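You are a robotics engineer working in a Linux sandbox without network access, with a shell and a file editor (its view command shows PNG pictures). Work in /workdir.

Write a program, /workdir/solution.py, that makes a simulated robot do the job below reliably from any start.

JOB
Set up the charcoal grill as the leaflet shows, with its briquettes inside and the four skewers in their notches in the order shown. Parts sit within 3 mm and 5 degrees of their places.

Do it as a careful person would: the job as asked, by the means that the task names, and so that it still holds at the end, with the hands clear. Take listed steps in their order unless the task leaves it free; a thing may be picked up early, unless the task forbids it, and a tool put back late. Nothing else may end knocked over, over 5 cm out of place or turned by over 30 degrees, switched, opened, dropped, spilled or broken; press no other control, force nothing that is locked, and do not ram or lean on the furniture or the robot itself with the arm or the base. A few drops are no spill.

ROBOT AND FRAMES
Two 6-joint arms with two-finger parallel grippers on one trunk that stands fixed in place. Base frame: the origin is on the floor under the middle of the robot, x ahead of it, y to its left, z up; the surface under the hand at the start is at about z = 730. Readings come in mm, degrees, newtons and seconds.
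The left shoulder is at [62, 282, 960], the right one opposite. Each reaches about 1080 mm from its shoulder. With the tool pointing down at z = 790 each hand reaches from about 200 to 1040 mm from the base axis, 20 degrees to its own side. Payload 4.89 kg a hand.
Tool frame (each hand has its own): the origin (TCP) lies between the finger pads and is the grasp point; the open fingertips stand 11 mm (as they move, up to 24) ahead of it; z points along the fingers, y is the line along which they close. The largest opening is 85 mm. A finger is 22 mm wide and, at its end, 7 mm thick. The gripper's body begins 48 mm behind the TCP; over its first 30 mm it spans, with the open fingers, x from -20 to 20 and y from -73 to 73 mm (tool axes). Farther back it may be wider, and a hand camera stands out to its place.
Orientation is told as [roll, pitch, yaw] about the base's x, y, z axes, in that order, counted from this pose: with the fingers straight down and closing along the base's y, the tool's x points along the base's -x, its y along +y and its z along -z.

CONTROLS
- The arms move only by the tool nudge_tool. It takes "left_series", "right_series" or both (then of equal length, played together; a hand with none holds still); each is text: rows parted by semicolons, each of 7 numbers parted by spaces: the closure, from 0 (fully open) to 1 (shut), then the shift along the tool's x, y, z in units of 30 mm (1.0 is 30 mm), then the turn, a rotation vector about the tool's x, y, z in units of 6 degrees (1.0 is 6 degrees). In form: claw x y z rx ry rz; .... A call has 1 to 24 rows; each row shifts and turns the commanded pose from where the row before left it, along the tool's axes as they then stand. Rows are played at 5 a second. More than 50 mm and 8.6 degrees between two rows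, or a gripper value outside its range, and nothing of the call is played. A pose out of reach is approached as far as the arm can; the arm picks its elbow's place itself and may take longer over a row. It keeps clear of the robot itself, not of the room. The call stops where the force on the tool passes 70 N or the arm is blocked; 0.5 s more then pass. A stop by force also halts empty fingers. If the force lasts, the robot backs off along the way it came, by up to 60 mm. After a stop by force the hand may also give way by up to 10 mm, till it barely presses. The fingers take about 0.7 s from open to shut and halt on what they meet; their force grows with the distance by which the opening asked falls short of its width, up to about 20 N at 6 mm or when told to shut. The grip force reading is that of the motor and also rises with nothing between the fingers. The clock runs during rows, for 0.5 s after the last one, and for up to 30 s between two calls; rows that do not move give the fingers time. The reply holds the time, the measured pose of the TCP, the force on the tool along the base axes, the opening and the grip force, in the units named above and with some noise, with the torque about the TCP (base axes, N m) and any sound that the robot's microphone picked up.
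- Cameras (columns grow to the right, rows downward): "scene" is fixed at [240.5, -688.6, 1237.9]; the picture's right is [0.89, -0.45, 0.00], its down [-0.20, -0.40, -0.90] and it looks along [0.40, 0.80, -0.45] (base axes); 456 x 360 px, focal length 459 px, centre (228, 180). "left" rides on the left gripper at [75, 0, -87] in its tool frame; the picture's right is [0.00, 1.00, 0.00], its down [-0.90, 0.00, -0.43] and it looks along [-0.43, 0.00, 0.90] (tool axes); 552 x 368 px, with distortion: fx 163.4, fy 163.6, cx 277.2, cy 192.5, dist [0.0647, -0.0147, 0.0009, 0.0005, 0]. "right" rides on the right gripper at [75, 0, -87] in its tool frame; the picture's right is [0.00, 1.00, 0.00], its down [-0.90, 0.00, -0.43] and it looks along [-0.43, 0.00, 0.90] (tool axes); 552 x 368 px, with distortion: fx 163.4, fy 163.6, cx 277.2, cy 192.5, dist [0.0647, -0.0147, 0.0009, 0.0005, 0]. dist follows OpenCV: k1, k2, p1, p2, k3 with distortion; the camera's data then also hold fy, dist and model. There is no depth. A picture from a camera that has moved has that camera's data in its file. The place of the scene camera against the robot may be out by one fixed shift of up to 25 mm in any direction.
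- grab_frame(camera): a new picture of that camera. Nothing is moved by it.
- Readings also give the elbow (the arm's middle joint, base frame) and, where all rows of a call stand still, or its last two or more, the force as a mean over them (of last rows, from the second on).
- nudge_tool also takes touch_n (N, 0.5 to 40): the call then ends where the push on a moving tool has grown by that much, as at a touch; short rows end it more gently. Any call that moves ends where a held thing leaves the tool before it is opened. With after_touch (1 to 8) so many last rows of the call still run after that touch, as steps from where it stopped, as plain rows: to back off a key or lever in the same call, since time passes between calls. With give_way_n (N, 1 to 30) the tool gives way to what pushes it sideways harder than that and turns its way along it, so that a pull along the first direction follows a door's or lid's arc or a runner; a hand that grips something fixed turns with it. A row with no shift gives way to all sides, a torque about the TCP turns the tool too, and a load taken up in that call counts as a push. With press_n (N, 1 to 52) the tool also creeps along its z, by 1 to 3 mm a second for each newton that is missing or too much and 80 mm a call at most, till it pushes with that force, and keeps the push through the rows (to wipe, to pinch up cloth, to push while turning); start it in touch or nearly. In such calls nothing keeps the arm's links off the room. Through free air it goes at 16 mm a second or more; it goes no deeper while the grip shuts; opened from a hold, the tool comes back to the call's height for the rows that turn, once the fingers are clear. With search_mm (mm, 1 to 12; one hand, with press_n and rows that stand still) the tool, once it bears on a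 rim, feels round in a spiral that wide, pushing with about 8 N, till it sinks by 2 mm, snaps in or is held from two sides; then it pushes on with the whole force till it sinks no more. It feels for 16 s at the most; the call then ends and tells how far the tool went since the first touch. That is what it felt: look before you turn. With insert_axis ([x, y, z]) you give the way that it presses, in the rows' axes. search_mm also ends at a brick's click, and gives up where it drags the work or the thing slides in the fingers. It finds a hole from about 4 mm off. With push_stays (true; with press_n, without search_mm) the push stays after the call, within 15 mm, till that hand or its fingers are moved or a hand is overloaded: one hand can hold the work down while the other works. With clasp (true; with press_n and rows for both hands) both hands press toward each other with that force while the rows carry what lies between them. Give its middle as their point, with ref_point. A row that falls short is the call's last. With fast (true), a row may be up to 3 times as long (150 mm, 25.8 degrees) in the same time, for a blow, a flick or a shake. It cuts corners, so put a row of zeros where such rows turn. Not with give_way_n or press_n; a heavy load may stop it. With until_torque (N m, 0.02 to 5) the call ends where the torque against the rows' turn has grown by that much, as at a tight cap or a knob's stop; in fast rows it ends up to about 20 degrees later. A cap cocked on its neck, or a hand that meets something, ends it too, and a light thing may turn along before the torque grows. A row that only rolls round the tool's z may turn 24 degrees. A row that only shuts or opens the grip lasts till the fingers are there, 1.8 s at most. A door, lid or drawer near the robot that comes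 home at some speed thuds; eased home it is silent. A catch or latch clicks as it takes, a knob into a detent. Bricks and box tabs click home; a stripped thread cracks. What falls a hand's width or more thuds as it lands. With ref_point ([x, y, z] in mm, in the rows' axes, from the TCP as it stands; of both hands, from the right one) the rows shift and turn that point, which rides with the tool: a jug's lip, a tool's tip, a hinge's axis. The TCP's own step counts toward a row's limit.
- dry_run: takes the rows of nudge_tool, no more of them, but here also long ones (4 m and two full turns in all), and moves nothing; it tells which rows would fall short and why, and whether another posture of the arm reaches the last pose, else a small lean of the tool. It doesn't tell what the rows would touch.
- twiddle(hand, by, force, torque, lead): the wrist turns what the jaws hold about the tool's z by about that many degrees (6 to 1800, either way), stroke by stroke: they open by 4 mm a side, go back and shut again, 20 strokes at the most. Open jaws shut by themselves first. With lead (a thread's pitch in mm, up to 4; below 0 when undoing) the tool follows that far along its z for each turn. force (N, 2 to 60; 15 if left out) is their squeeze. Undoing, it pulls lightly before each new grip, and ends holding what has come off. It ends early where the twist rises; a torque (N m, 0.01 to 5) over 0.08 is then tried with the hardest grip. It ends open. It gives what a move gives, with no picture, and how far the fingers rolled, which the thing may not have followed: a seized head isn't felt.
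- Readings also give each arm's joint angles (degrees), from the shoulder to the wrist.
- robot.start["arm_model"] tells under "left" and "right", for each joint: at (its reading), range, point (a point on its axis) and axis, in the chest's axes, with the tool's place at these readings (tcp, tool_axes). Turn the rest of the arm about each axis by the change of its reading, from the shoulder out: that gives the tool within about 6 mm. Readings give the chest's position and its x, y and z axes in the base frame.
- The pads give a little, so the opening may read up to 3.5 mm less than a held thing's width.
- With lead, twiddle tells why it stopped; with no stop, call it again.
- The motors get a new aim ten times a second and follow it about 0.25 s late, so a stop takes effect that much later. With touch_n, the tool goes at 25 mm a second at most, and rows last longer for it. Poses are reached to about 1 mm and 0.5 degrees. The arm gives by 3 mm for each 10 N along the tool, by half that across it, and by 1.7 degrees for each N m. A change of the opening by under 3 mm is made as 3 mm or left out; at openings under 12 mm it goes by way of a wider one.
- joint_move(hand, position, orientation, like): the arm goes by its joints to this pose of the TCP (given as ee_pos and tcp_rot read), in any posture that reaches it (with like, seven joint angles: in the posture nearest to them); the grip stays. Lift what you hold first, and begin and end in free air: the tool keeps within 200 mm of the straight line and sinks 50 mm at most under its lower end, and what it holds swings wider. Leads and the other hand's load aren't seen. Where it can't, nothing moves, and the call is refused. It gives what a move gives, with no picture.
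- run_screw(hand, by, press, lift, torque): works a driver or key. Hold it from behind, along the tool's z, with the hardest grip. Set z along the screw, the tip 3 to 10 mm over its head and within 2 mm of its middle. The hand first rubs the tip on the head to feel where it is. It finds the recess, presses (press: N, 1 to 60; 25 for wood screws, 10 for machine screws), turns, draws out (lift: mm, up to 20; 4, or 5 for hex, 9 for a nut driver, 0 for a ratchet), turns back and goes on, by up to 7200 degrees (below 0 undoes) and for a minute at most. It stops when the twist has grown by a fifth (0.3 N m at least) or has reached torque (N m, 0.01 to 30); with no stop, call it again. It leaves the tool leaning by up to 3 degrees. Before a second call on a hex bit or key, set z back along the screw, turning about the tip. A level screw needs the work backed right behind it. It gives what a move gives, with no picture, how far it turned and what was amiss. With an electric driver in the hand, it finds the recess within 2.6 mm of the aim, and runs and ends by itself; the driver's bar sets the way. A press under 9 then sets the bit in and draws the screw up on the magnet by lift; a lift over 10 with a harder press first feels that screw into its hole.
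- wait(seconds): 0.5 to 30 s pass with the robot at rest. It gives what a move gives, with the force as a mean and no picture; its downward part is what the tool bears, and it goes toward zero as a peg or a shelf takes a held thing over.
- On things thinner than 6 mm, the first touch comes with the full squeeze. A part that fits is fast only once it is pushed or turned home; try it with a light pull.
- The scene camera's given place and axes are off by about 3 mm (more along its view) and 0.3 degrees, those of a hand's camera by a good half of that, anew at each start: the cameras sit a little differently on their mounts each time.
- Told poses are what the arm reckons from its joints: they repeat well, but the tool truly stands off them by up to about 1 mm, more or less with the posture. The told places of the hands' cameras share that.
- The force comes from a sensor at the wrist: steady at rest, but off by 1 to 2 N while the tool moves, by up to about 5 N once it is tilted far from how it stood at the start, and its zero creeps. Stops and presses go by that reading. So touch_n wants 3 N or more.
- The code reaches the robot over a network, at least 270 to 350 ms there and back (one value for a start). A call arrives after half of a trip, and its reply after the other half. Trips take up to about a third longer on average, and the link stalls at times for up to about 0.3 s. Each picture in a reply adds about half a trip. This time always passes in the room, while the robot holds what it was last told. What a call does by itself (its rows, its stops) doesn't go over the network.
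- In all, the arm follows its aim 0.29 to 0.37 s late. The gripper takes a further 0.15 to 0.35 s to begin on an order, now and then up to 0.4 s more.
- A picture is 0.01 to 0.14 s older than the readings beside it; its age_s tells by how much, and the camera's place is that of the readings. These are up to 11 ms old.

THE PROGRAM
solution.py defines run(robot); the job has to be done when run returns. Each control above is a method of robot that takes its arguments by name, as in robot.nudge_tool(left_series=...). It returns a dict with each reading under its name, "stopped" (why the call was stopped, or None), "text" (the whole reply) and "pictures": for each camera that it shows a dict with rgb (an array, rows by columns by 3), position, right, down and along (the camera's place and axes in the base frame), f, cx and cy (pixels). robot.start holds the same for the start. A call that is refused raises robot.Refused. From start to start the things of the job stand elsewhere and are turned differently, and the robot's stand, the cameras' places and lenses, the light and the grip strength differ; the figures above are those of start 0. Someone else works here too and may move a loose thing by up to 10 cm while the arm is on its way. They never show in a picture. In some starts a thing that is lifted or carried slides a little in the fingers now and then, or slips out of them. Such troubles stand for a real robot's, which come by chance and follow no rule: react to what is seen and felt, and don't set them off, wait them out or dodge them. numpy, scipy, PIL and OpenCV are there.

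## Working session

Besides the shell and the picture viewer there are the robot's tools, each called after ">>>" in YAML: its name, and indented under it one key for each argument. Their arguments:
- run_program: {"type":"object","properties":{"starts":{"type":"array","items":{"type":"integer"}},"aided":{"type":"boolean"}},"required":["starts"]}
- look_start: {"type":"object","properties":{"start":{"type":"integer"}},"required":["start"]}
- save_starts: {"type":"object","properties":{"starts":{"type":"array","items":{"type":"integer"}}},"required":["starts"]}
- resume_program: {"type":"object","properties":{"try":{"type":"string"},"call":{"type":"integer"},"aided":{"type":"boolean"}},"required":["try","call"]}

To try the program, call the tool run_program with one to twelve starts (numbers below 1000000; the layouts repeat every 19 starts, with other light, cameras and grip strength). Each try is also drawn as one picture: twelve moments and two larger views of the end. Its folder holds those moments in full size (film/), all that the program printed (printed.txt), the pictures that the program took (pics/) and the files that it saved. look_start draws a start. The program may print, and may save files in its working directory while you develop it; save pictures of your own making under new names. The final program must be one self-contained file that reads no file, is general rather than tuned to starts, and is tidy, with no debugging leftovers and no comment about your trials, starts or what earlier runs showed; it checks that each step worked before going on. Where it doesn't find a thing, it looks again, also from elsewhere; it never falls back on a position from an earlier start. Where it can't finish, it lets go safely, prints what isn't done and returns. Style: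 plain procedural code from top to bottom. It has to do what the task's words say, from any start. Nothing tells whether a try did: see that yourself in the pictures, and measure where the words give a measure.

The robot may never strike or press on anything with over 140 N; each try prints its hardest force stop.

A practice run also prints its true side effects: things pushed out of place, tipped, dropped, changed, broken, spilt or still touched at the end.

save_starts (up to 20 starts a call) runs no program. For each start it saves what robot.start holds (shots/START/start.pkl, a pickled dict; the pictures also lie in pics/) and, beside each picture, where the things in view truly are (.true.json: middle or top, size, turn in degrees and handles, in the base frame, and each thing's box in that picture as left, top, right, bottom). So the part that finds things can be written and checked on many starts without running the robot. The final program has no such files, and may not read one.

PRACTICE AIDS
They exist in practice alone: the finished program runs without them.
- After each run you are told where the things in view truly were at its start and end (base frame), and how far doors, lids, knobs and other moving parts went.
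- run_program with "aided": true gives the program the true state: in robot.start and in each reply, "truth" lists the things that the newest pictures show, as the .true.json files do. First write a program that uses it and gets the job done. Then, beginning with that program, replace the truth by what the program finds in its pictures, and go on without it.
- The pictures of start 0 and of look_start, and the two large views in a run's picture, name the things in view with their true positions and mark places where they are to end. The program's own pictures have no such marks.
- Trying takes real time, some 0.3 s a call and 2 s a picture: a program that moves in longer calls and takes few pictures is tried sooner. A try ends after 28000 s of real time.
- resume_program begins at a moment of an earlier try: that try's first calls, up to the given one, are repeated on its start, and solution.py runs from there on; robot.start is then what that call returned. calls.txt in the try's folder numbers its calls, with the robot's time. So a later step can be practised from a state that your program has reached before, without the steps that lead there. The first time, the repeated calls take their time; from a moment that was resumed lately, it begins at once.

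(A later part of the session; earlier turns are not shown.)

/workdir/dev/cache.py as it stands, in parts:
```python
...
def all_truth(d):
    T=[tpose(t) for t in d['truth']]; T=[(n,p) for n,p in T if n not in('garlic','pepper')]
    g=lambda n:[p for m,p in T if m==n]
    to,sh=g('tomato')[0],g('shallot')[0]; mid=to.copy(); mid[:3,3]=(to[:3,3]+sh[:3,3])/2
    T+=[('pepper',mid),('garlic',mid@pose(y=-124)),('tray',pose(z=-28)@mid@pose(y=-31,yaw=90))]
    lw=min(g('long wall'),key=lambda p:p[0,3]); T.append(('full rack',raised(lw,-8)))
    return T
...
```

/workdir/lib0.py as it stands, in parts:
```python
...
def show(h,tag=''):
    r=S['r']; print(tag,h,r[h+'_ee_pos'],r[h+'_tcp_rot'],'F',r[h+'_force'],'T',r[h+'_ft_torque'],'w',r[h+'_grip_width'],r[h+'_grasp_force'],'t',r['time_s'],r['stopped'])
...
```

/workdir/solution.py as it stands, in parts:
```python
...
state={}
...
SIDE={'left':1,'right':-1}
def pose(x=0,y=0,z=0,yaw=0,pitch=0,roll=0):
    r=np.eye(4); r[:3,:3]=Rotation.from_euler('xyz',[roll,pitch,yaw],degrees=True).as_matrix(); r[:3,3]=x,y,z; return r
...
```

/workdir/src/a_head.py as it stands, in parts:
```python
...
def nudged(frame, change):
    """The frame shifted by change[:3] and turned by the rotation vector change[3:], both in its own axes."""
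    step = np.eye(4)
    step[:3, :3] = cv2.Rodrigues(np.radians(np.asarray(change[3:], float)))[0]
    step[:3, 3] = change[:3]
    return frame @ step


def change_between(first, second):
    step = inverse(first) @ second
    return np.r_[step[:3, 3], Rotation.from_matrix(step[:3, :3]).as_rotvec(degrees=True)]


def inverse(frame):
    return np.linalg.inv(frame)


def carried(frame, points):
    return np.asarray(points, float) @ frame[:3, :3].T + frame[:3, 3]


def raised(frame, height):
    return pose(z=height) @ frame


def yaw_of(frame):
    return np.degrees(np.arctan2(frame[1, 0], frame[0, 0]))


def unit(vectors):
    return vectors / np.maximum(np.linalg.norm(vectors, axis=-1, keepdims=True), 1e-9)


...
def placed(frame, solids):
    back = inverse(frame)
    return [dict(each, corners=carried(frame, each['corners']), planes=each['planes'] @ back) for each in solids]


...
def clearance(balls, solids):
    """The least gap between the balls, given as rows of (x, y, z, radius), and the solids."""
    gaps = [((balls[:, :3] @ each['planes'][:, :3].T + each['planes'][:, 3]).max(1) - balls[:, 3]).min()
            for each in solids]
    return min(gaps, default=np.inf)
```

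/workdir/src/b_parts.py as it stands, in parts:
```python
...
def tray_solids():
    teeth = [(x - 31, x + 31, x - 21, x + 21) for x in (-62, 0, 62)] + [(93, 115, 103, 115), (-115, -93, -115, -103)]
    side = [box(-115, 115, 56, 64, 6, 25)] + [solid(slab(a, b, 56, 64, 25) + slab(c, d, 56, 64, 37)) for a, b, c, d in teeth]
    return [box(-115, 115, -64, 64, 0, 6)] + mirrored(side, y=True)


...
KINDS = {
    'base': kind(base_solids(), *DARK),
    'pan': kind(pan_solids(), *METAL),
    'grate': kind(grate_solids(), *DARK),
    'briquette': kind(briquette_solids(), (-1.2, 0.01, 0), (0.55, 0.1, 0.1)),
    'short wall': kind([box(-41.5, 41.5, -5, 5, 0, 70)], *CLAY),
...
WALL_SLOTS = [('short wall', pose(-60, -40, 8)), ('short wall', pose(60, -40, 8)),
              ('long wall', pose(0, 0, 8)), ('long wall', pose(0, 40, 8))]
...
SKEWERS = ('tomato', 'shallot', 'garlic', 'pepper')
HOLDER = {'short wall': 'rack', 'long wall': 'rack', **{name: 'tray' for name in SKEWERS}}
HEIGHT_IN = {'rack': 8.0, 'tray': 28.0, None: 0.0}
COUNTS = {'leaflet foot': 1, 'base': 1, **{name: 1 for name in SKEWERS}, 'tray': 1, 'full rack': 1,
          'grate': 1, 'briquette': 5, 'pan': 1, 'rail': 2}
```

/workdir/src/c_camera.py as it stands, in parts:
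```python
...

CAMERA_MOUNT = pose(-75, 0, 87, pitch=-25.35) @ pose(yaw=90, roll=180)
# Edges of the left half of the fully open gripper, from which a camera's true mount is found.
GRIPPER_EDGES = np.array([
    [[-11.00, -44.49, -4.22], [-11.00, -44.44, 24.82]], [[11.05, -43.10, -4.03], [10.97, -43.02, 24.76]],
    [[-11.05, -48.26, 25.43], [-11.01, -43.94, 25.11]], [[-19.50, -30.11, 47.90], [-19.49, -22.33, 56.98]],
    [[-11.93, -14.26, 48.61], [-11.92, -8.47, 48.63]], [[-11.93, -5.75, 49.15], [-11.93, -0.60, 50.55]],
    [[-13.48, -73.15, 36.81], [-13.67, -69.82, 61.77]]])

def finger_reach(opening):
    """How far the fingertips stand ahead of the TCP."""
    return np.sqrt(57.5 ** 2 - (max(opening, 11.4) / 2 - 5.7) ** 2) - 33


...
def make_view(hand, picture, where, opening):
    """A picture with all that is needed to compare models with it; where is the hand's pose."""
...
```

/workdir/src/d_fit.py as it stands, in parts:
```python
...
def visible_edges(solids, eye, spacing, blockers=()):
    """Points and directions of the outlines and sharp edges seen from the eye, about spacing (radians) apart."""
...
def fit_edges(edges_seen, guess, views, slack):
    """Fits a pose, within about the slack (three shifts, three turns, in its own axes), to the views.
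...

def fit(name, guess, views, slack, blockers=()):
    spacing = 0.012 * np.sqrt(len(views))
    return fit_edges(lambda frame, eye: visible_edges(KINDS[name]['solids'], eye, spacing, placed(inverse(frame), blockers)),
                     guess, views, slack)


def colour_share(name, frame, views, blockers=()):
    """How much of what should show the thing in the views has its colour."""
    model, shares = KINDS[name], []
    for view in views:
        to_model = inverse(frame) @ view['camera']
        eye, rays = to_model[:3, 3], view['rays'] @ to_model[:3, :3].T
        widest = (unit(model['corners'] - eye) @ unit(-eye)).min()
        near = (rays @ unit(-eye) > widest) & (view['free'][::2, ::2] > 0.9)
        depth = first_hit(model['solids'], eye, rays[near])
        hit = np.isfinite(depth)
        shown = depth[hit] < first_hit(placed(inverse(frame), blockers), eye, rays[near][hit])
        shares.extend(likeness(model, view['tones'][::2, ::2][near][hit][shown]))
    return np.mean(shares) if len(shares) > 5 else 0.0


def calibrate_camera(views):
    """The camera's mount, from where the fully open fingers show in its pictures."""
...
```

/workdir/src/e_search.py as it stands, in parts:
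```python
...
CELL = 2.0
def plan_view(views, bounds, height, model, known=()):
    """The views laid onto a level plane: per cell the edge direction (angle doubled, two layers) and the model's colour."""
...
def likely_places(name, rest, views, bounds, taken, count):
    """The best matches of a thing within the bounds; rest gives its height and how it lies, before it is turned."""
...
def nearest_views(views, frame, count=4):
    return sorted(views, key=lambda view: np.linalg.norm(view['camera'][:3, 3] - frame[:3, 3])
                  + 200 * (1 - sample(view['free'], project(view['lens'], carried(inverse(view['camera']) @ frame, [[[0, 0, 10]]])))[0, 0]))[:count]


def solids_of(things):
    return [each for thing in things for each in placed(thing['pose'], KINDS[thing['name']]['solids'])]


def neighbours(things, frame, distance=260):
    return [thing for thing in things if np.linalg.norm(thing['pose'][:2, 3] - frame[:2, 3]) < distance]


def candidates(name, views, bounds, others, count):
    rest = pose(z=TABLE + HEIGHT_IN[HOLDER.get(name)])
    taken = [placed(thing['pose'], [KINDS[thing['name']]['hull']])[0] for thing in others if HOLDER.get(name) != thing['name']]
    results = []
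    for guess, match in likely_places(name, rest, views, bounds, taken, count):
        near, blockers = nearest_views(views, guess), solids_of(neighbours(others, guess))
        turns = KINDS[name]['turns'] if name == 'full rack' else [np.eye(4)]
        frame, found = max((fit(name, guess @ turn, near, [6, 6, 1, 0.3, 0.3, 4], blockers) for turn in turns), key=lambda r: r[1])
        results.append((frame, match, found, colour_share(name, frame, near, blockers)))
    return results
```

```bash
cd /workdir && cat > t4.py <<'E'
from dev.cache import *
new=nudged(CAMERA_MOUNT,[0,0.7,-0.35,-0.2,0,0]); print(new, np.degrees(np.arctan2(new[0,2],-new[2,2])))
W=carried(new@inverse(CAMERA_MOUNT),GRIPPER_EDGES)
s=open('src/c_camera.py').read(); i=s.index("GRIPPER_EDGES = "); j=s.index("def finger_reach")
seg=lambda e:'[%s]'%', '.join('[%.2f, %.2f, %.2f]'%tuple(p) for p in e)
rows=[', '.join(seg(e) for e in W[k:k+2]) for k in range(0,len(W),2)]
s=s[:i]+"GRIPPER_EDGES = np.array([\n    "+',\n    '.join(rows)+"])\n\n\n"+s[j:]
open('src/c_camera.py','w').write(s.replace('pitch=-25.35','pitch=-25.55'))
E
python t4.py; sed -n 4,11p src/c_camera.py
sed -i 's/\[(93, 115, 103, 115), (-115, -93, -115, -103)\]/[(93, 111, 103, 111), (-111, -93, -111, -103)]/; s/box(-115, 115,/box(-111, 111,/g' src/b_parts.py
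python - <<'E'
s=open('src/d_fit.py').read()
i=s.index("def fit(name"); j=s.index("def colour_share")
s=s[:i]+'''def fit(name, guess, views, slack, blockers=(), pivot=np.eye(4)):
    """Fits a thing's pose to the views. The slack counts in the axes of the pivot, a frame on the thing."""
    solids, spacing = placed(inverse(pivot), KINDS[name]['solids']), 0.012 * np.sqrt(len(views))
    frame, found = fit_edges(lambda frame, eye: visible_edges(solids, eye, spacing, placed(inverse(frame), blockers)),
                             guess @ pivot, views, slack)
    return frame @ inverse(pivot), found


'''+s[j:]
open('src/d_fit.py','w').write(s)
s=open('src/e_search.py').read()
i=s.index("def candidates")
s=s[:i]+'''def judge(name, guess, views, others, slack=(6, 6, 1, 0.3, 0.3, 4)):
    """The fitted pose, with the shares of the thing's edges and of its colour that the views then show."""
    views, blockers = nearest_views(views, guess), solids_of(neighbours(others, guess))
    frame, edges = fit(name, guess, views, slack, blockers)
    return frame, edges, colour_share(name, frame, views, blockers)


def find(name, views, bounds, others):
    """The thing's pose within the bounds (x0, x1, y0, y1), apart from the other things; None if it doesn't show."""
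    rest = pose(z=TABLE + HEIGHT_IN[HOLDER.get(name)])
    taken = [placed(thing['pose'], [KINDS[thing['name']]['hull']])[0] for thing in others if HOLDER.get(name) != thing['name']]
    best, best_merit = None, 0
    for guess, match in likely_places(name, rest, views, bounds, taken, 4):
        for turn in KINDS[name]['turns'] if name == 'full rack' else [np.eye(4)]:
            frame, edges, colour = judge(name, guess @ turn, views, others)
            if edges > 0.45 and colour > 0.35 and match + edges + colour > best_merit:
                best, best_merit = frame, match + edges + colour
    return best

'''
open('src/e_search.py','w').write(s)
E
cat > src/f_motion.py <<'E'

# ---------------------------------------------------------------- moving the arms

TRAVEL_CLEARANCE = 128.0


def balls_along(start, end, radius, count):
    return np.c_[np.linspace(start, end, count), np.full(count, radius)]


def gripper_balls(opening):
    y, tip = opening / 2, -finger_reach(opening)
    finger = np.vstack([balls_along((x, y + 3.8, tip + 3.8), (x, y + 3.8, tip + 38), 4.0, 8) for x in (-7.5, -2.5, 2.5, 7.5)]
                       + [balls_along((x, y + 7, tip + 18), (x, y + 8, tip + 38), 6.0, 4) for x in (-5, 5)]
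                       + [balls_along((x, y + 8, tip + 44), (x, y + 25, tip + 52), 8.0, 4) for x in (-7, 7)]
                       + [balls_along((x, y + 8, tip + 46), (x, 14, 78), 9.0, 5) for x in (-11, 11)]
                       + [balls_along((0, y + 22, tip + 58), (0, 55, 78), 15.0, 3)])
    body = np.vstack([balls_along((0, 0, 90), (0, 0, 190), 42.0, 5),
                      [[-75, 0, 90, 22], [-80, 0, 104, 32], [-50, 0, 110, 25], [42, 0, 110, 25]]])
    return np.vstack([finger, finger * [1, -1, 1, 1], body])


def posture(hand, frame):
    """The arm with its elbow up: heading, roll of the last joint, distance from shoulder to wrist, and its links as balls."""
    side, up = SIDE[hand], frame[:3, 2]
    foot, wrist = np.array([60, 420 * side, 960]), frame[:3, 3] + 242 * up
    span = wrist - foot
    heading = np.arctan2(span[1], span[0]) + side * np.arcsin(min(134 / np.hypot(*span[:2]), 1))
    ahead, left = np.array([np.cos(heading), np.sin(heading), 0]), np.array([-np.sin(heading), np.cos(heading), 0])
    link = unit(np.cross(left, up))
    bend = wrist - 100 * link
    forward, upward = (bend - foot) @ ahead, bend[2] - foot[2]
    stretch = np.hypot(forward, upward)
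    rise = np.arctan2(upward, forward) + np.arccos(min((425 ** 2 + stretch ** 2 - 392 ** 2) / (850 * stretch), 1))
    elbow = foot + 425 * (np.cos(rise) * ahead + [0, 0, np.sin(rise)]) - 7 * side * left
    outer = bend + 127 * side * left
    links = np.vstack([balls_along(elbow, outer, 60.0, 7), balls_along(outer, bend, 58.0, 3), balls_along(bend, wrist, 56.0, 3)])
    roll = np.arctan2(frame[:3, 0] @ np.cross(up, link), frame[:3, 0] @ link)
    return np.degrees(heading), np.degrees(roll), stretch, links


def room_solids():
    """Table, side wall, back wall, the shelf on it, and the counter to the right."""
    front, back, right, left = state['table']
    return [box(front, back, right, left, 0, TABLE), box(-500, back, left, left + 200, 0, 2000),
            box(back, back + 200, -1000, left, 0, 2000), box(front + 500, back, right + 130, left, 1235, 1265),
            box(front - 100, back, -1000, right, 0, 900)]


def freedom(hand, frame, opening, obstacles, load=()):
    """How much room the arm has at a pose, in mm at the fingers; negative if it can't be there. load: corners, in the hand's frame."""
    _, roll, stretch, links = posture(hand, frame)
    limits = min((808 - stretch) / 4, (171 - abs(roll)) / 2)
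    if limits < 0:
        return limits
    fingers = gripper_balls(opening)
    fingers = np.vstack([fingers, np.c_[np.reshape(load, (-1, 3)), np.zeros(len(load))]])
    fingers[:, :3] = carried(frame, fingers[:, :3])
    return min(limits, (clearance(links, obstacles) - 10) / 4, clearance(fingers, obstacles))


def travel_pose(frame, opening, load=()):
    """The pose, raised or lowered until the hand and its load pass over everything on the table."""
    fingers = gripper_balls(opening)
    lowest = min((carried(frame, fingers[:, :3])[:, 2] - fingers[:, 3]).min(), carried(frame, np.reshape(load, (-1, 3)))[:, 2].min(initial=9999))
    return raised(frame, TABLE + TRAVEL_CLEARANCE - lowest)


def coordinates(hand, frame):
    """Position, lean and turn of a pose; the turn is counted so that the last joint stays within its range."""
    axis = np.cross([0, 0, 1], frame[:3, 2])
    lean = unit(axis) * np.degrees(np.arctan2(np.linalg.norm(axis), frame[2, 2]))
    turn = yaw_of(nudged(np.eye(4), [0, 0, 0, *-lean]) @ frame)
    heading, roll = posture(hand, frame)[:2]
    return np.r_[frame[:3, 3], lean[:2], turn + 360 * round((heading + roll - turn) / 360)]


def pose_at(values):
    return nudged(pose(*values[:3]), [0, 0, 0, *values[3:5], 0]) @ pose(yaw=values[5])


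def path(first, last, step=42.0):
    """Poses between two sets of coordinates, one for each row, starting and ending gently."""
    span = last - first
    count = int(np.ceil(1.3 * max(np.linalg.norm(span[:3]) / step, (np.linalg.norm(span[3:5]) + abs(span[5])) / 8, 0.5)))
    shares = np.arange(1, count + 1) / count
    return [pose_at(first + span * share) for share in shares - 0.045 * np.sin(2 * np.pi * shares)]


def read_pose(hand):
    roll, pitch, yaw = state['reply'][hand + '_tcp_rot']
    return pose(*state['reply'][hand + '_ee_pos'], yaw, pitch, roll)


def width(hand):
    return state['reply'][hand + '_grip_width']


def play(hand, frames, still=2, **options):
    """Takes the hand through the poses, one a row. Returns why it stopped short, or None."""
    changes = [change_between(a, b) for a, b in zip([state['aim'][hand], *frames], frames)] + [np.zeros(6)] * still
    closure = 1 - state['opening'][hand] / FULL_OPENING
    rows = [' '.join('%.5f' % value for value in (closure, *change * [-1, 1, -1, -1, 1, -1] / [30, 30, 30, 6, 6, 6]))
            for change in changes]
    for first in range(0, len(rows), 24):
        state['reply'] = state['robot'].nudge_tool(**{hand + '_series': '; '.join(rows[first:first + 24])}, **options)
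        if state['reply']['stopped']:
            state['aim'][hand] = read_pose(hand)
            return state['reply']['stopped']
    state['aim'][hand] = frames[-1] if frames else state['aim'][hand]
    return None


def move(hand, goal, step=42.0, **options):
    return play(hand, path(coordinates(hand, state['aim'][hand]), coordinates(hand, goal), step), **options)


def set_opening(hand, opening):
    state['opening'][hand] = opening
    play(hand, [], still=4)


def travel(hand, goal, load=()):
    """Goes to the goal at the higher of the two heights, by the way that leaves enough room."""
    first, last = coordinates(hand, state['aim'][hand]), coordinates(hand, goal)
    top = max(first[2], last[2], *(travel_pose(frame, width(hand), load)[2, 3] for frame in (state['aim'][hand], goal)))
    start, end = np.r_[first[:2], top, first[3:]], np.r_[last[:2], top, last[3:]]
    middle = [state['table'][0] + 230, state['table'][3] - 450 + 120 * SIDE[hand], top]
    ways = [[end], [np.r_[start[:3], end[3:]], end], [np.r_[end[:3], start[3:]], end],
            [np.r_[middle, start[3:]], np.r_[middle, end[3:]], end]]
    obstacles = room_solids() + solids_of(thing for thing in state['things'] if thing['name'] == 'leaflet')
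    best, best_room = None, -np.inf
    for way in ways:
        stops = [first, start, *way, last]
        frames = [frame for a, b in zip(stops, stops[1:]) if np.abs(b - a).max() > 0.01 for frame in path(a, b)]
        room = min((freedom(hand, frame, width(hand), obstacles, load) for frame in frames), default=0)
        if room > best_room + 0.5:
            best, best_room = frames, room
        if room > 8:
            break
    stopped = play(hand, best)
    if stopped:
        raise Trouble('the %s arm was stopped on its way' % hand)


def look(hand):
    picture = state['robot'].grab_frame(camera=hand)['pictures'][hand]
    state['aim'][hand] = told_camera(picture) @ inverse(state['told mount'][hand])
    return make_view(hand, picture, state['aim'][hand], width(hand))


def told_camera(picture):
    camera = pose(*picture['position'])
    camera[:3, :3] = Rotation.from_matrix(np.transpose([picture['right'], picture['down'], picture['along']])).as_matrix()
    return camera


def take_turn(hand):
    """Parks the other arm, high and out of the way."""
    for other in SIDE:
        if other != hand and state['parked'] != other:
            park(other)
            state['parked'] = other


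def park(hand):
    front, _, _, left = state['table']
    y = min(left - 220, 480) if hand == 'left' else -400
    if state['aim'][hand][0, 3] > front + 300:
        travel(hand, pose(front + 200, y - 80 * SIDE[hand], 930))
    travel(hand, pose(345, y, 1080))

E
cat > src/g_task.py <<'E'

# ---------------------------------------------------------------- learning the room

def measure_table():
    """Calibrates both cameras and finds the table's front edge and the wall at its left."""
    views = []
    for hand in SIDE:
        first = state['robot'].start['pictures'][hand]
        x, y, z = state['aim'][hand][:3, 3]
        own = [make_view(hand, first, state['aim'][hand], width(hand))]
        move(hand, pose(500, y, max(z, 1020)))
        own.append(look(hand))
        state['mount'][hand], found = calibrate_camera(own)
        state['white'][hand] = np.mean([view['table'][1:] for view in own], 0)
        if found < 0.7:
            raise Trouble('the %s camera does not show its fingers' % hand)
        views += [dict(view, camera=view['where'] @ state['mount'][hand]) for view in own]
    xs, ys = np.arange(200, 760, CELL), np.arange(-200, 900, CELL)
    edges = plan_view(views, (200, 760, -200, 900), TABLE, KINDS['pan'])[..., 0]
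    front = farthest_line(xs, np.percentile(edges[ys < 500], 25, axis=0))
    left = farthest_line(ys, np.percentile(-edges[:, xs > front + 20], 30, axis=1) * (ys > 450))
    state['table'] = front, front + TABLE_DEPTH, left - TABLE_WIDTH, left


def farthest_line(positions, strengths):
    if strengths.max() < 0.15:
        raise Trouble('the edges of the table do not show')
    last = np.flatnonzero(strengths > 0.6 * strengths.max())[-1]
    return positions[np.argmax(strengths * (np.abs(positions - positions[last]) < 10))]


def survey(shift=0.0):
    """Pictures of the whole table."""
    front, _, _, left = state['table']
    views = []
    for hand, lanes in (('right', (left - 790, left - 590)), ('left', (left - 400, left - 195))):
        take_turn(hand)
        for lane, order in zip(lanes, (1, -1)):
            for x, pitch in [(130, 0), (280, 0), (415, -15)][::order]:
                travel(hand, pose(front + x - shift, lane - shift, 920, pitch=pitch))
                views.append(look(hand))
    return views


def whole_table():
    front, _, right, left = state['table']
    return front + 15, front + 620, right + 20, left - 20


def find_everything():
    wanted = [name for name, count in COUNTS.items() for _ in range(count)]
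    for shift in (0, 60):
        views = survey(shift)
        for name in list(wanted):
            frame = find(name, views, whole_table(), state['things'])
            if frame is not None:
                wanted.remove(name)
                members = {'full rack': [('rack', np.eye(4))] + WALL_SLOTS, 'leaflet foot': [('leaflet', np.eye(4))]}
                state['things'] += [{'name': member, 'pose': frame @ offset, 'place': None}
                                    for member, offset in members.get(name, [(name, np.eye(4))])]
        if not wanted:
            return views
    raise Trouble('not found: ' + ', '.join(wanted))


def the(name):
    return next(thing for thing in state['things'] if thing['name'] == name)


def others_than(*left_out):
    return [thing for thing in state['things'] if not any(thing is each for each in left_out)]


# ---------------------------------------------------------------- planning a grasp

# Where on the part along its x, the hand's turn, the part's width there, the height of the fingertips, the opening.
GRASPS = {
    'pan': [(0, turn, 76, 7.0, 85) for turn in (0, 180)],
    'grate': [(0, turn, 74.2, 7.2, 85) for turn in (0, 180)],
    'briquette': [(0, turn, 56, 6.8, 72) for turn in (0, 180)] + [(0, turn, 27, 3.5, 43) for turn in (90, -90)],
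    'short wall': [(0, turn, 10, 50, 26) for turn in (0, 180)],
    'long wall': [(0, turn, 10, 50, 26) for turn in (0, 180)],
    'rail': [(0, turn, 3.8, 8.0, 22) for turn in (0, 180)],
    **{name: [(-78, 180, 4, -6, 22), (77, 0, 4, -6, 22)] for name in SKEWERS},
}
# Each kind's places in the base's frame, and how far above them it first comes near its guides.
PLACES = {
    'pan': ([pose(0, 0, 18.4)], 4.6),
    'grate': ([pose(0, 0, 30.7)], 5.4),
    'briquette': ([pose(x * 31.3, 0, 39.7) for x in (-2, 2, -1, 1, 0)], 9.8),
    'short wall': ([pose(x, 0, 18.4, 90) for x in (-100.1, 100.1)], 71.0),
    'long wall': ([pose(0, y, 18.4) for y in (-50, 50)], 71.0),
    'rail': ([pose(0, y, 89.3) for y in (-50, 50)], 13.2),
    **{name: ([pose(66 - 44 * index, 0, 97.3, -90)], 12.2) for index, name in enumerate(SKEWERS)},
}


def grips(name):
    """The ways to hold a part: the hand's pose on it, leaning about the closing line, with the pinch between the pads."""
    for rank, (x, turn, across, lowest, opening) in enumerate(GRASPS[name]):
        for lean in (0, -8, 8, -16, 16, -24, 24, -32, 32, -40, 40):
            pinch = pose(x, 0, lowest + 4 + 11 * abs(np.sin(np.radians(lean))), turn, lean)
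            yield {'hand pose': pinch @ pose(z=finger_reach(across) - 4), 'pinch': pinch, 'across': across, 'opening': opening,
                   'cost': abs(lean) / 8 + (rank if name in SKEWERS else 0)}


def room_at(hand, frame, opening, things, load=()):
    """The least room on the way down to a pose."""
    obstacles = room_solids() + solids_of(neighbours(things, frame, 450))
    top = travel_pose(frame, opening, load)[2, 3] - frame[2, 3]
    room = np.inf
    for height in (0, top, *np.arange(12, top, 25)):
        room = min(room, freedom(hand, raised(frame, height), opening, obstacles))
        if room < 0:
            break
    return room


def plan_transfer(thing, targets):
    """The best hand, grip and target for bringing a thing to one of the targets, or None."""
    model, options = KINDS[thing['name']], []
    for hand in SIDE:
        for grip in grips(thing['name']):
            pick = thing['pose'] @ grip['hand pose']
            _, roll, stretch, _ = posture(hand, pick)
            cost = grip['cost'] + stretch / 400 + 0.4 * (hand == state['parked']) + abs(roll) / 300
            options.append((cost, hand, grip, pick, roll))
    best = None
    for cost, hand, grip, pick, roll in sorted(options, key=lambda option: option[0]):
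        if best and cost >= best['cost']:
            break
        room = room_at(hand, pick, grip['opening'], state['things'])
        if room < 0.5:
            continue
        load = carried(inverse(grip['hand pose']), model['hull']['corners'])
        for index, target in enumerate(targets):
            for turn in model['turns']:
                put = target @ turn @ grip['hand pose']
                total = cost + 4 / room + abs(posture(hand, put)[1] - roll) / 200 + index / 50
                if best and total >= best['cost']:
                    continue
                room_there = room_at(hand, put, min(grip['across'] + 12, grip['opening']), others_than(thing), load)
                if room_there > 0.5 and (not best or total + 2 / room_there < best['cost']):
                    best = dict(grip, hand=hand, index=index, turn=turn, load=load, cost=total + 2 / room_there)
    return best


def free_spots(thing):
    """Poses on the bare table where the thing can be put down to be taken anew, the nearest first."""
    front, _, right, left = state['table']
    obstacles, spots = solids_of(others_than(thing)), []
    radius = np.linalg.norm(KINDS[thing['name']]['corners'][:, :2], axis=1).max() + 35
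    for x in np.arange(front + radius, front + 460, 30):
        for y in np.arange(right + 150, left - 190, 30):
            if clearance(np.array([[x, y, TABLE + 10, radius]]), obstacles) > 0:
                spots.append(pose(x, y, TABLE))
    spots.sort(key=lambda spot: np.linalg.norm(spot[:2, 3] - thing['pose'][:2, 3]))
    return [spot @ pose(yaw=yaw) for spot in spots[:6] for yaw in (0, 45, 90, 135)]


# ---------------------------------------------------------------- taking and placing

def shows(edges, colour):
    return edges > 0.5 and colour > 0.35


def sight(thing, view, slack=(6, 6, 1, 0.3, 0.3, 4)):
    """Brings a thing's pose up to date from a view; False if it doesn't show where it was."""
    frame, edges, colour = judge(thing['name'], thing['pose'], [view], others_than(thing), slack)
    if shows(edges, colour):
        thing['pose'] = frame
        for each in state['things']:
            if each['place'] is not None and thing['name'] == 'base':
                each['pose'] = frame @ each['place']
    return shows(edges, colour)


def find_again(thing, hand):
    """Looks for a thing round its last place, then all over the table."""
    x, y = thing['pose'][:2, 3]
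    front, _, right, left = state['table']
    views = []
    for dx, pitch in ((-60, 0), (90, 0)):
        travel(hand, pose(np.clip(x + dx, front + 100, front + 430), np.clip(y, right + 150, left - 195), 920, pitch=pitch - 15 * (x + dx > front + 430)))
        views.append(look(hand))
    frame = find(thing['name'], views, (x - 140, x + 140, y - 140, y + 140), others_than(thing))
    if frame is None:
        frame = find(thing['name'], survey(), whole_table(), others_than(thing))
    if frame is None:
        raise Trouble('the %s is lost' % thing['name'])
    thing['pose'] = frame


def pick_up(thing, plan):
    """Takes the thing and lifts it. False if it wasn't where the plan had it, or didn't come."""
    hand, name = plan['hand'], thing['name']
    take_turn(hand)
    planned = thing['pose']
    state['opening'][hand] = plan['opening']
    travel(hand, travel_pose(planned @ plan['hand pose'], plan['opening']))
    top = carried(planned, KINDS[name]['corners'])[:, 2].max()
    above = top + 10 - (planned @ plan['pinch'])[2, 3] + 12
    for stage in range(2):
        if not sight(thing, look(hand)):
            find_again(thing, hand)
            return False
        if np.abs(change_between(planned, thing['pose'])).max() > 8:
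            return False
        grasp = thing['pose'] @ plan['hand pose']
        if stage == 0 and move(hand, raised(grasp, above), 25):
            return False
    move(hand, raised(grasp, above), still=0)
    if move(hand, grasp, 4, touch_n=6):
        return False
    set_opening(hand, 0)
    if not holding(plan):
        set_opening(hand, plan['opening'])
        return False
    plan['held'] = inverse(plan['hand pose'])
    move(hand, raised(grasp, 25), 6, still=0)
    move(hand, travel_pose(grasp, plan['across'], plan['load']), 25)
    return True


def holding(plan):
    return max(plan['across'] - 5, 0.8) < width(plan['hand']) < plan['across'] + 3


def sight_in_hand(thing, plan, view):
    """Measures how the thing sits in the fingers."""
    frame, edges = fit(thing['name'], plan['held'], [dict(view, camera=view['mount'])], (7, 1, 7, 1.5, 7, 1.5), pivot=plan['pinch'])
    if edges > 0.45:
        plan['held'] = frame
    thing['pose'] = view['where'] @ plan['held']
    return edges > 0.45


def put_down(thing, plan, anchor, place, entry):
    """Brings the held thing to its place, given in the anchor's frame, and lets go. False if it was lost on the way."""
    hand = plan['hand']

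    def goal():
        return (anchor['pose'] if anchor else np.eye(4)) @ place @ inverse(plan['held'])

    sight_in_hand(thing, plan, look(hand))
    travel(hand, travel_pose(goal(), plan['across'], plan['load']), plan['load'])
    for attempt in range(5):
        for stage in range(2):
            view = look(hand)
            if not holding(plan):
                return False
            sight_in_hand(thing, plan, view)
            if anchor and not sight(anchor, view, (4, 4, 1, 0.3, 0.3, 2)):
                raise Trouble('the base does not show')
            level = max(state['aim'][hand][2, 3] - goal()[2, 3], entry + 5)
            move(hand, raised(goal(), level), still=1)
            if stage == 0:
                move(hand, raised(goal(), entry + 5), 5, touch_n=6)
        levels = [*np.arange(entry + 3.5, max(entry - 8, 3), -1.5), *np.arange(entry - 8, 3, -4.5), *np.arange(3, -2.1, -1)]
        play(hand, [raised(goal(), level) for level in levels], still=0, touch_n=5 + 3 * attempt)
        short = (read_pose(hand) @ plan['held'])[2, 3] - (goal() @ plan['held'])[2, 3]
        if short < 2.0:
            break
        move(hand, raised(state['aim'][hand], entry + 6 - short), 8)
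    thing['pose'] = goal() @ plan['held']
    set_opening(hand, min(plan['across'] + 12, plan['opening']))
    move(hand, raised(state['aim'][hand], 25), 8, still=0)
    move(hand, travel_pose(state['aim'][hand], plan['opening']), 25)
    return True


def install(name):
    """Puts one more part of a kind into the grill."""
    base, (places, entry) = the('base'), PLACES[name]
    for attempt in range(10):
        loose = [thing for thing in state['things'] if thing['name'] == name and thing['place'] is None]
        filled = [thing['place'] for thing in state['things'] if thing['name'] == name and thing['place'] is not None]
        free = [place for place in places if all(np.linalg.norm(place[:3, 3] - other[:3, 3]) > 10 for other in filled)]
        thing = min(loose, key=lambda thing: np.linalg.norm(thing['pose'][:2, 3] - base['pose'][:2, 3]))
        plan, anchor = plan_transfer(thing, [base['pose'] @ place for place in free]), base
        if plan is None:
            free, anchor = free_spots(thing), None
            plan = plan_transfer(thing, free)
        if plan is None:
            raise Trouble('the %s cannot be reached' % name)
        if not pick_up(thing, plan):
            continue
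        place = free[plan['index']] @ plan['turn']
        if not put_down(thing, plan, anchor, place, entry if anchor else 3):
            set_opening(plan['hand'], plan['opening'])
            find_again(thing, plan['hand'])
            continue
        view = look(plan['hand'])
        if anchor:
            sight(base, view, (3, 3, 1, 0.3, 0.3, 2))
            thing['pose'] = base['pose'] @ place
            seen = sight(thing, view, (4, 4, 3, 3, 3, 4))
            error = change_between(base['pose'] @ place, thing['pose'])
            thing['place'] = place
            return
    raise Trouble('the %s would not go in' % name)


STEPS = ['pan', 'grate'] + ['briquette'] * 5 + ['short wall'] * 2 + ['long wall'] * 2 + ['rail'] * 2 + list(SKEWERS)


class Trouble(Exception):
    pass


def run(robot):
    state.update(robot=robot, reply=robot.start, things=[], white={}, parked=None,
                 opening={hand: FULL_OPENING for hand in SIDE}, mount={hand: CAMERA_MOUNT for hand in SIDE})
    state['aim'] = {hand: read_pose(hand) for hand in SIDE}
    state['told mount'] = {hand: inverse(read_pose(hand)) @ told_camera(robot.start['pictures'][hand]) for hand in SIDE}
    try:
        measure_table()
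        find_everything()
        base = the('base')
        if base['pose'][1, 0] < 0:
            base['pose'] = base['pose'] @ pose(yaw=180)
        for name in STEPS:
            install(name)
        take_turn(state['parked'])
    except Trouble as trouble:
        print('Not done:', trouble)
E
cat > dev/harness.py <<'E'


# ======== development harness
import pickle as _pk, traceback as _tb, time as _tm
np.set_printoptions(precision=1, suppress=True, linewidth=200)
_LOG, _TXT = [], []
_NAMES = {'grill base':'base','ash pan':'pan','fire grate':'grate','charcoal briquette':'briquette','long clay wall':'long wall','short clay wall':'short wall','notched rail':'rail','tomato skewer':'tomato','shallot skewer':'shallot','garlic skewer':'garlic','pepper skewer':'pepper'}
def _say(*a): _TXT.append('[%d %.0fs] ' % (len(_LOG), state.get('reply', {}).get('time_s', 0)) + ' '.join(str(x) for x in a))
def _p(f): return np.r_[f[:3, 3], Rotation.from_matrix(f[:3, :3]).as_euler('xyz', degrees=True)]
def _true(name, frame):
    T = [t for t in (state.get('_truth') or []) if _NAMES.get(t['name']) == name]
    if not T: return ''
    c = KINDS[name]['corners']; c = carried(frame, (c.min(0) + c.max(0)) / 2); t = min(T, key=lambda t: np.linalg.norm(t['centre'] - c))
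    return 'ERR %s %.1f tilt %s/%.1f' % (c - t['centre'], (yaw_of(frame) - t['yaw'] - 90 * (name in SKEWERS) + 90) % 180 - 90, t['tilt'], np.degrees(np.arccos(min(1, abs(frame[2, 2])))))
class _Recorder:
    def __init__(self, robot): self.r = robot; self.start = robot.start; self.Refused = robot.Refused
    def __getattr__(self, method):
        def call(**kw):
            r = getattr(self.r, method)(**kw); _LOG.append((method, kw, _pack(r)))
            if method == 'grab_frame': state['_truth'] = r.get('truth')
            else:
                h = 'left' if 'left_series' in kw else 'right'; o = {k: v for k, v in kw.items() if 'series' not in k}
                if r['stopped'] or o or 'sound' in r['text'].lower() or 'hear' in r['text'].lower():
                    _say('   call', h, o, r[h + '_ee_pos'], 'F', r[h + '_force'], 'w', r[h + '_grip_width'], r['stopped'], [l for l in r['text'].split('\n') if 'sound' in l.lower() or 'hear' in l.lower()])
            return r
        return call
def _pack(r):
    r = dict(r); r['pictures'] = {k: dict(p, rgb=cv2.imencode('.png', p['rgb'])[1]) for k, p in (r.get('pictures') or {}).items()}; return r
def _wrap(name, before=None, after=None):
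    f = globals().get(name)
    if f is None: return
    def g(*a, **k):
        if before: before(*a, **k)
        r = f(*a, **k)
        if after: after(r, *a, **k)
        return r
    globals()[name] = g
def _hooks():
    _wrap('install', lambda n, *a: _say('==== install', n))
    _wrap('measure_table', None, lambda r: _say('table', state['table'], [change_between(CAMERA_MOUNT, m) for m in state['mount'].values()]))
    _wrap('find', None, lambda r, n, *a, **k: _say('find', n, None if r is None else _p(r)))
    _wrap('find_again', lambda t, *a, **k: _say('!! FIND AGAIN', t['name']))
    _wrap('plan_transfer', None, lambda r, t, T, *a, **k: _say('plan', t['name'], _p(t['pose']), len(T), r and (r['hand'], _p(r['pinch']), r['index'], round(r['cost'], 1))))
    _wrap('judge', None, lambda r, n, g, V, *a, **k: len(V) == 1 and _say('  judge', n, 'd', change_between(g, r[0]), '%.2f %.2f' % r[1:3], _true(n, r[0])))
    _wrap('fit', None, lambda r, n, g, V, *a, **k: V[0]['camera'] is V[0]['mount'] and _say('  held ', n, 'd', change_between(g, r[0]), '%.2f' % r[1], 'w', width(V[0]['hand']), _true(n, V[0]['where'] @ r[0])))
    _wrap('look', lambda h: state.update(_aim=state['aim'][h]), lambda r, h: _say(' look', h, _p(r['where']), 'vs aim', change_between(state['_aim'], r['where']), 'vs reading', change_between(read_pose(h), r['where'])[:3]))
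    _wrap('pick_up', None, lambda r, *a: _say(' pick ->', r))
    _wrap('put_down', None, lambda r, *a: _say(' put ->', r))
_core_run = run
def run(robot):
    _hooks(); t = _tm.time()
    try: _core_run(_Recorder(robot))
    except Exception: _say(_tb.format_exc()); print(_tb.format_exc()[-600:])
    _say('real time %.0f cpu %.0f' % (_tm.time() - t, _tm.process_time()))
    _pk.dump(dict(start=_pack(robot.start), log=_LOG), open('log.pkl', 'wb')); open('log.txt', 'w').write('\n'.join(_TXT) + '\n')
E
cat > build.sh <<'E'
#!/bin/sh
cd /workdir; cat src/[a-y]_*.py > core.py
if [ "$1" = final ]; then cp core.py solution.py; else cat core.py dev/harness.py > solution.py; fi
python -c "import ast;ast.parse(open('/workdir/solution.py').read())"; wc -l core.py
E
chmod +x build.sh; ./build.sh
cat > t.py <<'E'
from dev.cache import *
for L in map(int,sys.argv[1:]):
    d=survey(L); F,W=d['F']+(50 if L==3 else 0),d['W']; T=all_truth(d)
    state.update(table=(F,F+714,W-968,W),parked='right',things=[dict(name=n.replace('full ',''),pose=p,place=None) for n,p in T])
    lf=[(872,80),(837,64),(889,149),(1031,166),(862,181),(939,23),(971,144),(922,145),(815,108),(833,132),(944,176),(815,187),(838,219),(931,75),(827,167),(926,355),(979,230),(966,152),(980,238)][L]
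    state['things'].append(dict(name='leaflet',pose=pose(*lf,730),place=None)); base=the('base')
    if base['pose'][1,0]<0: base['pose']=base['pose']@pose(yaw=180)
    s='';t0=time.time()
    for name in STEPS:
        places,_=PLACES[name]
        for k in range(2):
            loose = [thing for thing in state['things'] if thing['name'] == name and thing['place'] is None]
            filled = [thing['place'] for thing in state['things'] if thing['name'] == name and thing['place'] is not None]
            free = [place for place in places if all(np.linalg.norm(place[:3, 3] - other[:3, 3]) > 10 for other in filled)]
            thing = min(loose, key=lambda thing: np.linalg.norm(thing['pose'][:2, 3] - base['pose'][:2, 3])) if k==0 else thing
            p=plan_transfer(thing,[base['pose']@q for q in free]); tag=''
            if p is None:
                sp=free_spots(thing); p=plan_transfer(thing,sp); tag='RELAY'
                if p: thing['pose']=sp[p['index']]@p['turn']
            if p is None: s+=' %s:NONE%s'%(name,thing['pose'][:2,3]); thing['place']=free[0]; break
            e=Rotation.from_matrix(p['pinch'][:3,:3]).as_euler('xyz',degrees=True); s+=' %s%s:%s%+d/%.0f'%(tag,name[:2],p['hand'][0],round(e[1]),p['cost'])+('t' if p['pinch'][0,3]>50 else '')
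            state['parked']='left' if p['hand']=='right' else 'right'
            if not tag: thing['place']=free[p['index']]@p['turn']; thing['pose']=base['pose']@thing['place']; break
    print(L,s,'%.0fs'%(time.time()-t0),flush=True)
E
export OMP_NUM_THREADS=1 OPENBLAS_NUM_THREADS=1; time (python t.py 0 2 4 6 8 10 12 14 16 18 & python t.py 1 3 5 7 9 11 13 15 17; wait)
```

```text
[[  0.     0.9    0.43 -74.52]
 [  1.    -0.    -0.    -0.  ]
 [  0.     0.43  -0.9   87.62]
 [  0.     0.     0.     1.  ]] 25.550000000000004
CAMERA_MOUNT = pose(-75, 0, 87, pitch=-25.55) @ pose(yaw=90, roll=180)
# Edges of the left half of the fully open gripper, from which a camera's true mount is found.
GRIPPER_EDGES = np.array([
    [[-10.20, -44.49, -3.38], [-10.30, -44.44, 25.66]], [[11.85, -43.10, -3.11], [11.67, -43.02, 25.68]],
    [[-10.35, -48.26, 26.27], [-10.31, -43.94, 25.95]], [[-18.88, -30.11, 48.71], [-18.90, -22.33, 57.79]],
    [[-11.31, -14.26, 49.45], [-11.30, -8.47, 49.47]], [[-11.32, -5.75, 49.99], [-11.32, -0.60, 51.39]],
    [[-12.82, -73.15, 37.64], [-13.10, -69.82, 62.60]]])

1021 core.pyTraceback (most recent call last):
  File "/workdir/t.py", line 3, in <module>
    d=survey(L); F,W=d['F']+(50 if L==3 else 0),d['W']; T=all_truth(d)
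  File "/workdir/src/g_task.py", line 34, in survey
    front, _, _, left = state['table']
                        ~~~~~^^^^^^^^^
KeyError: 'table'
Traceback (most recent call last):
  File "/workdir/t.py", line 3, in <module>
    d=survey(L); F,W=d['F']+(50 if L==3 else 0),d['W']; T=all_truth(d)
  File "/workdir/src/g_task.py", line 34, in survey
    front, _, _, left = state['table']
                        ~~~~~^^^^^^^^^
KeyError: 'table'

real	0m0.560s
user	0m0.995s
sys	0m0.059s
```

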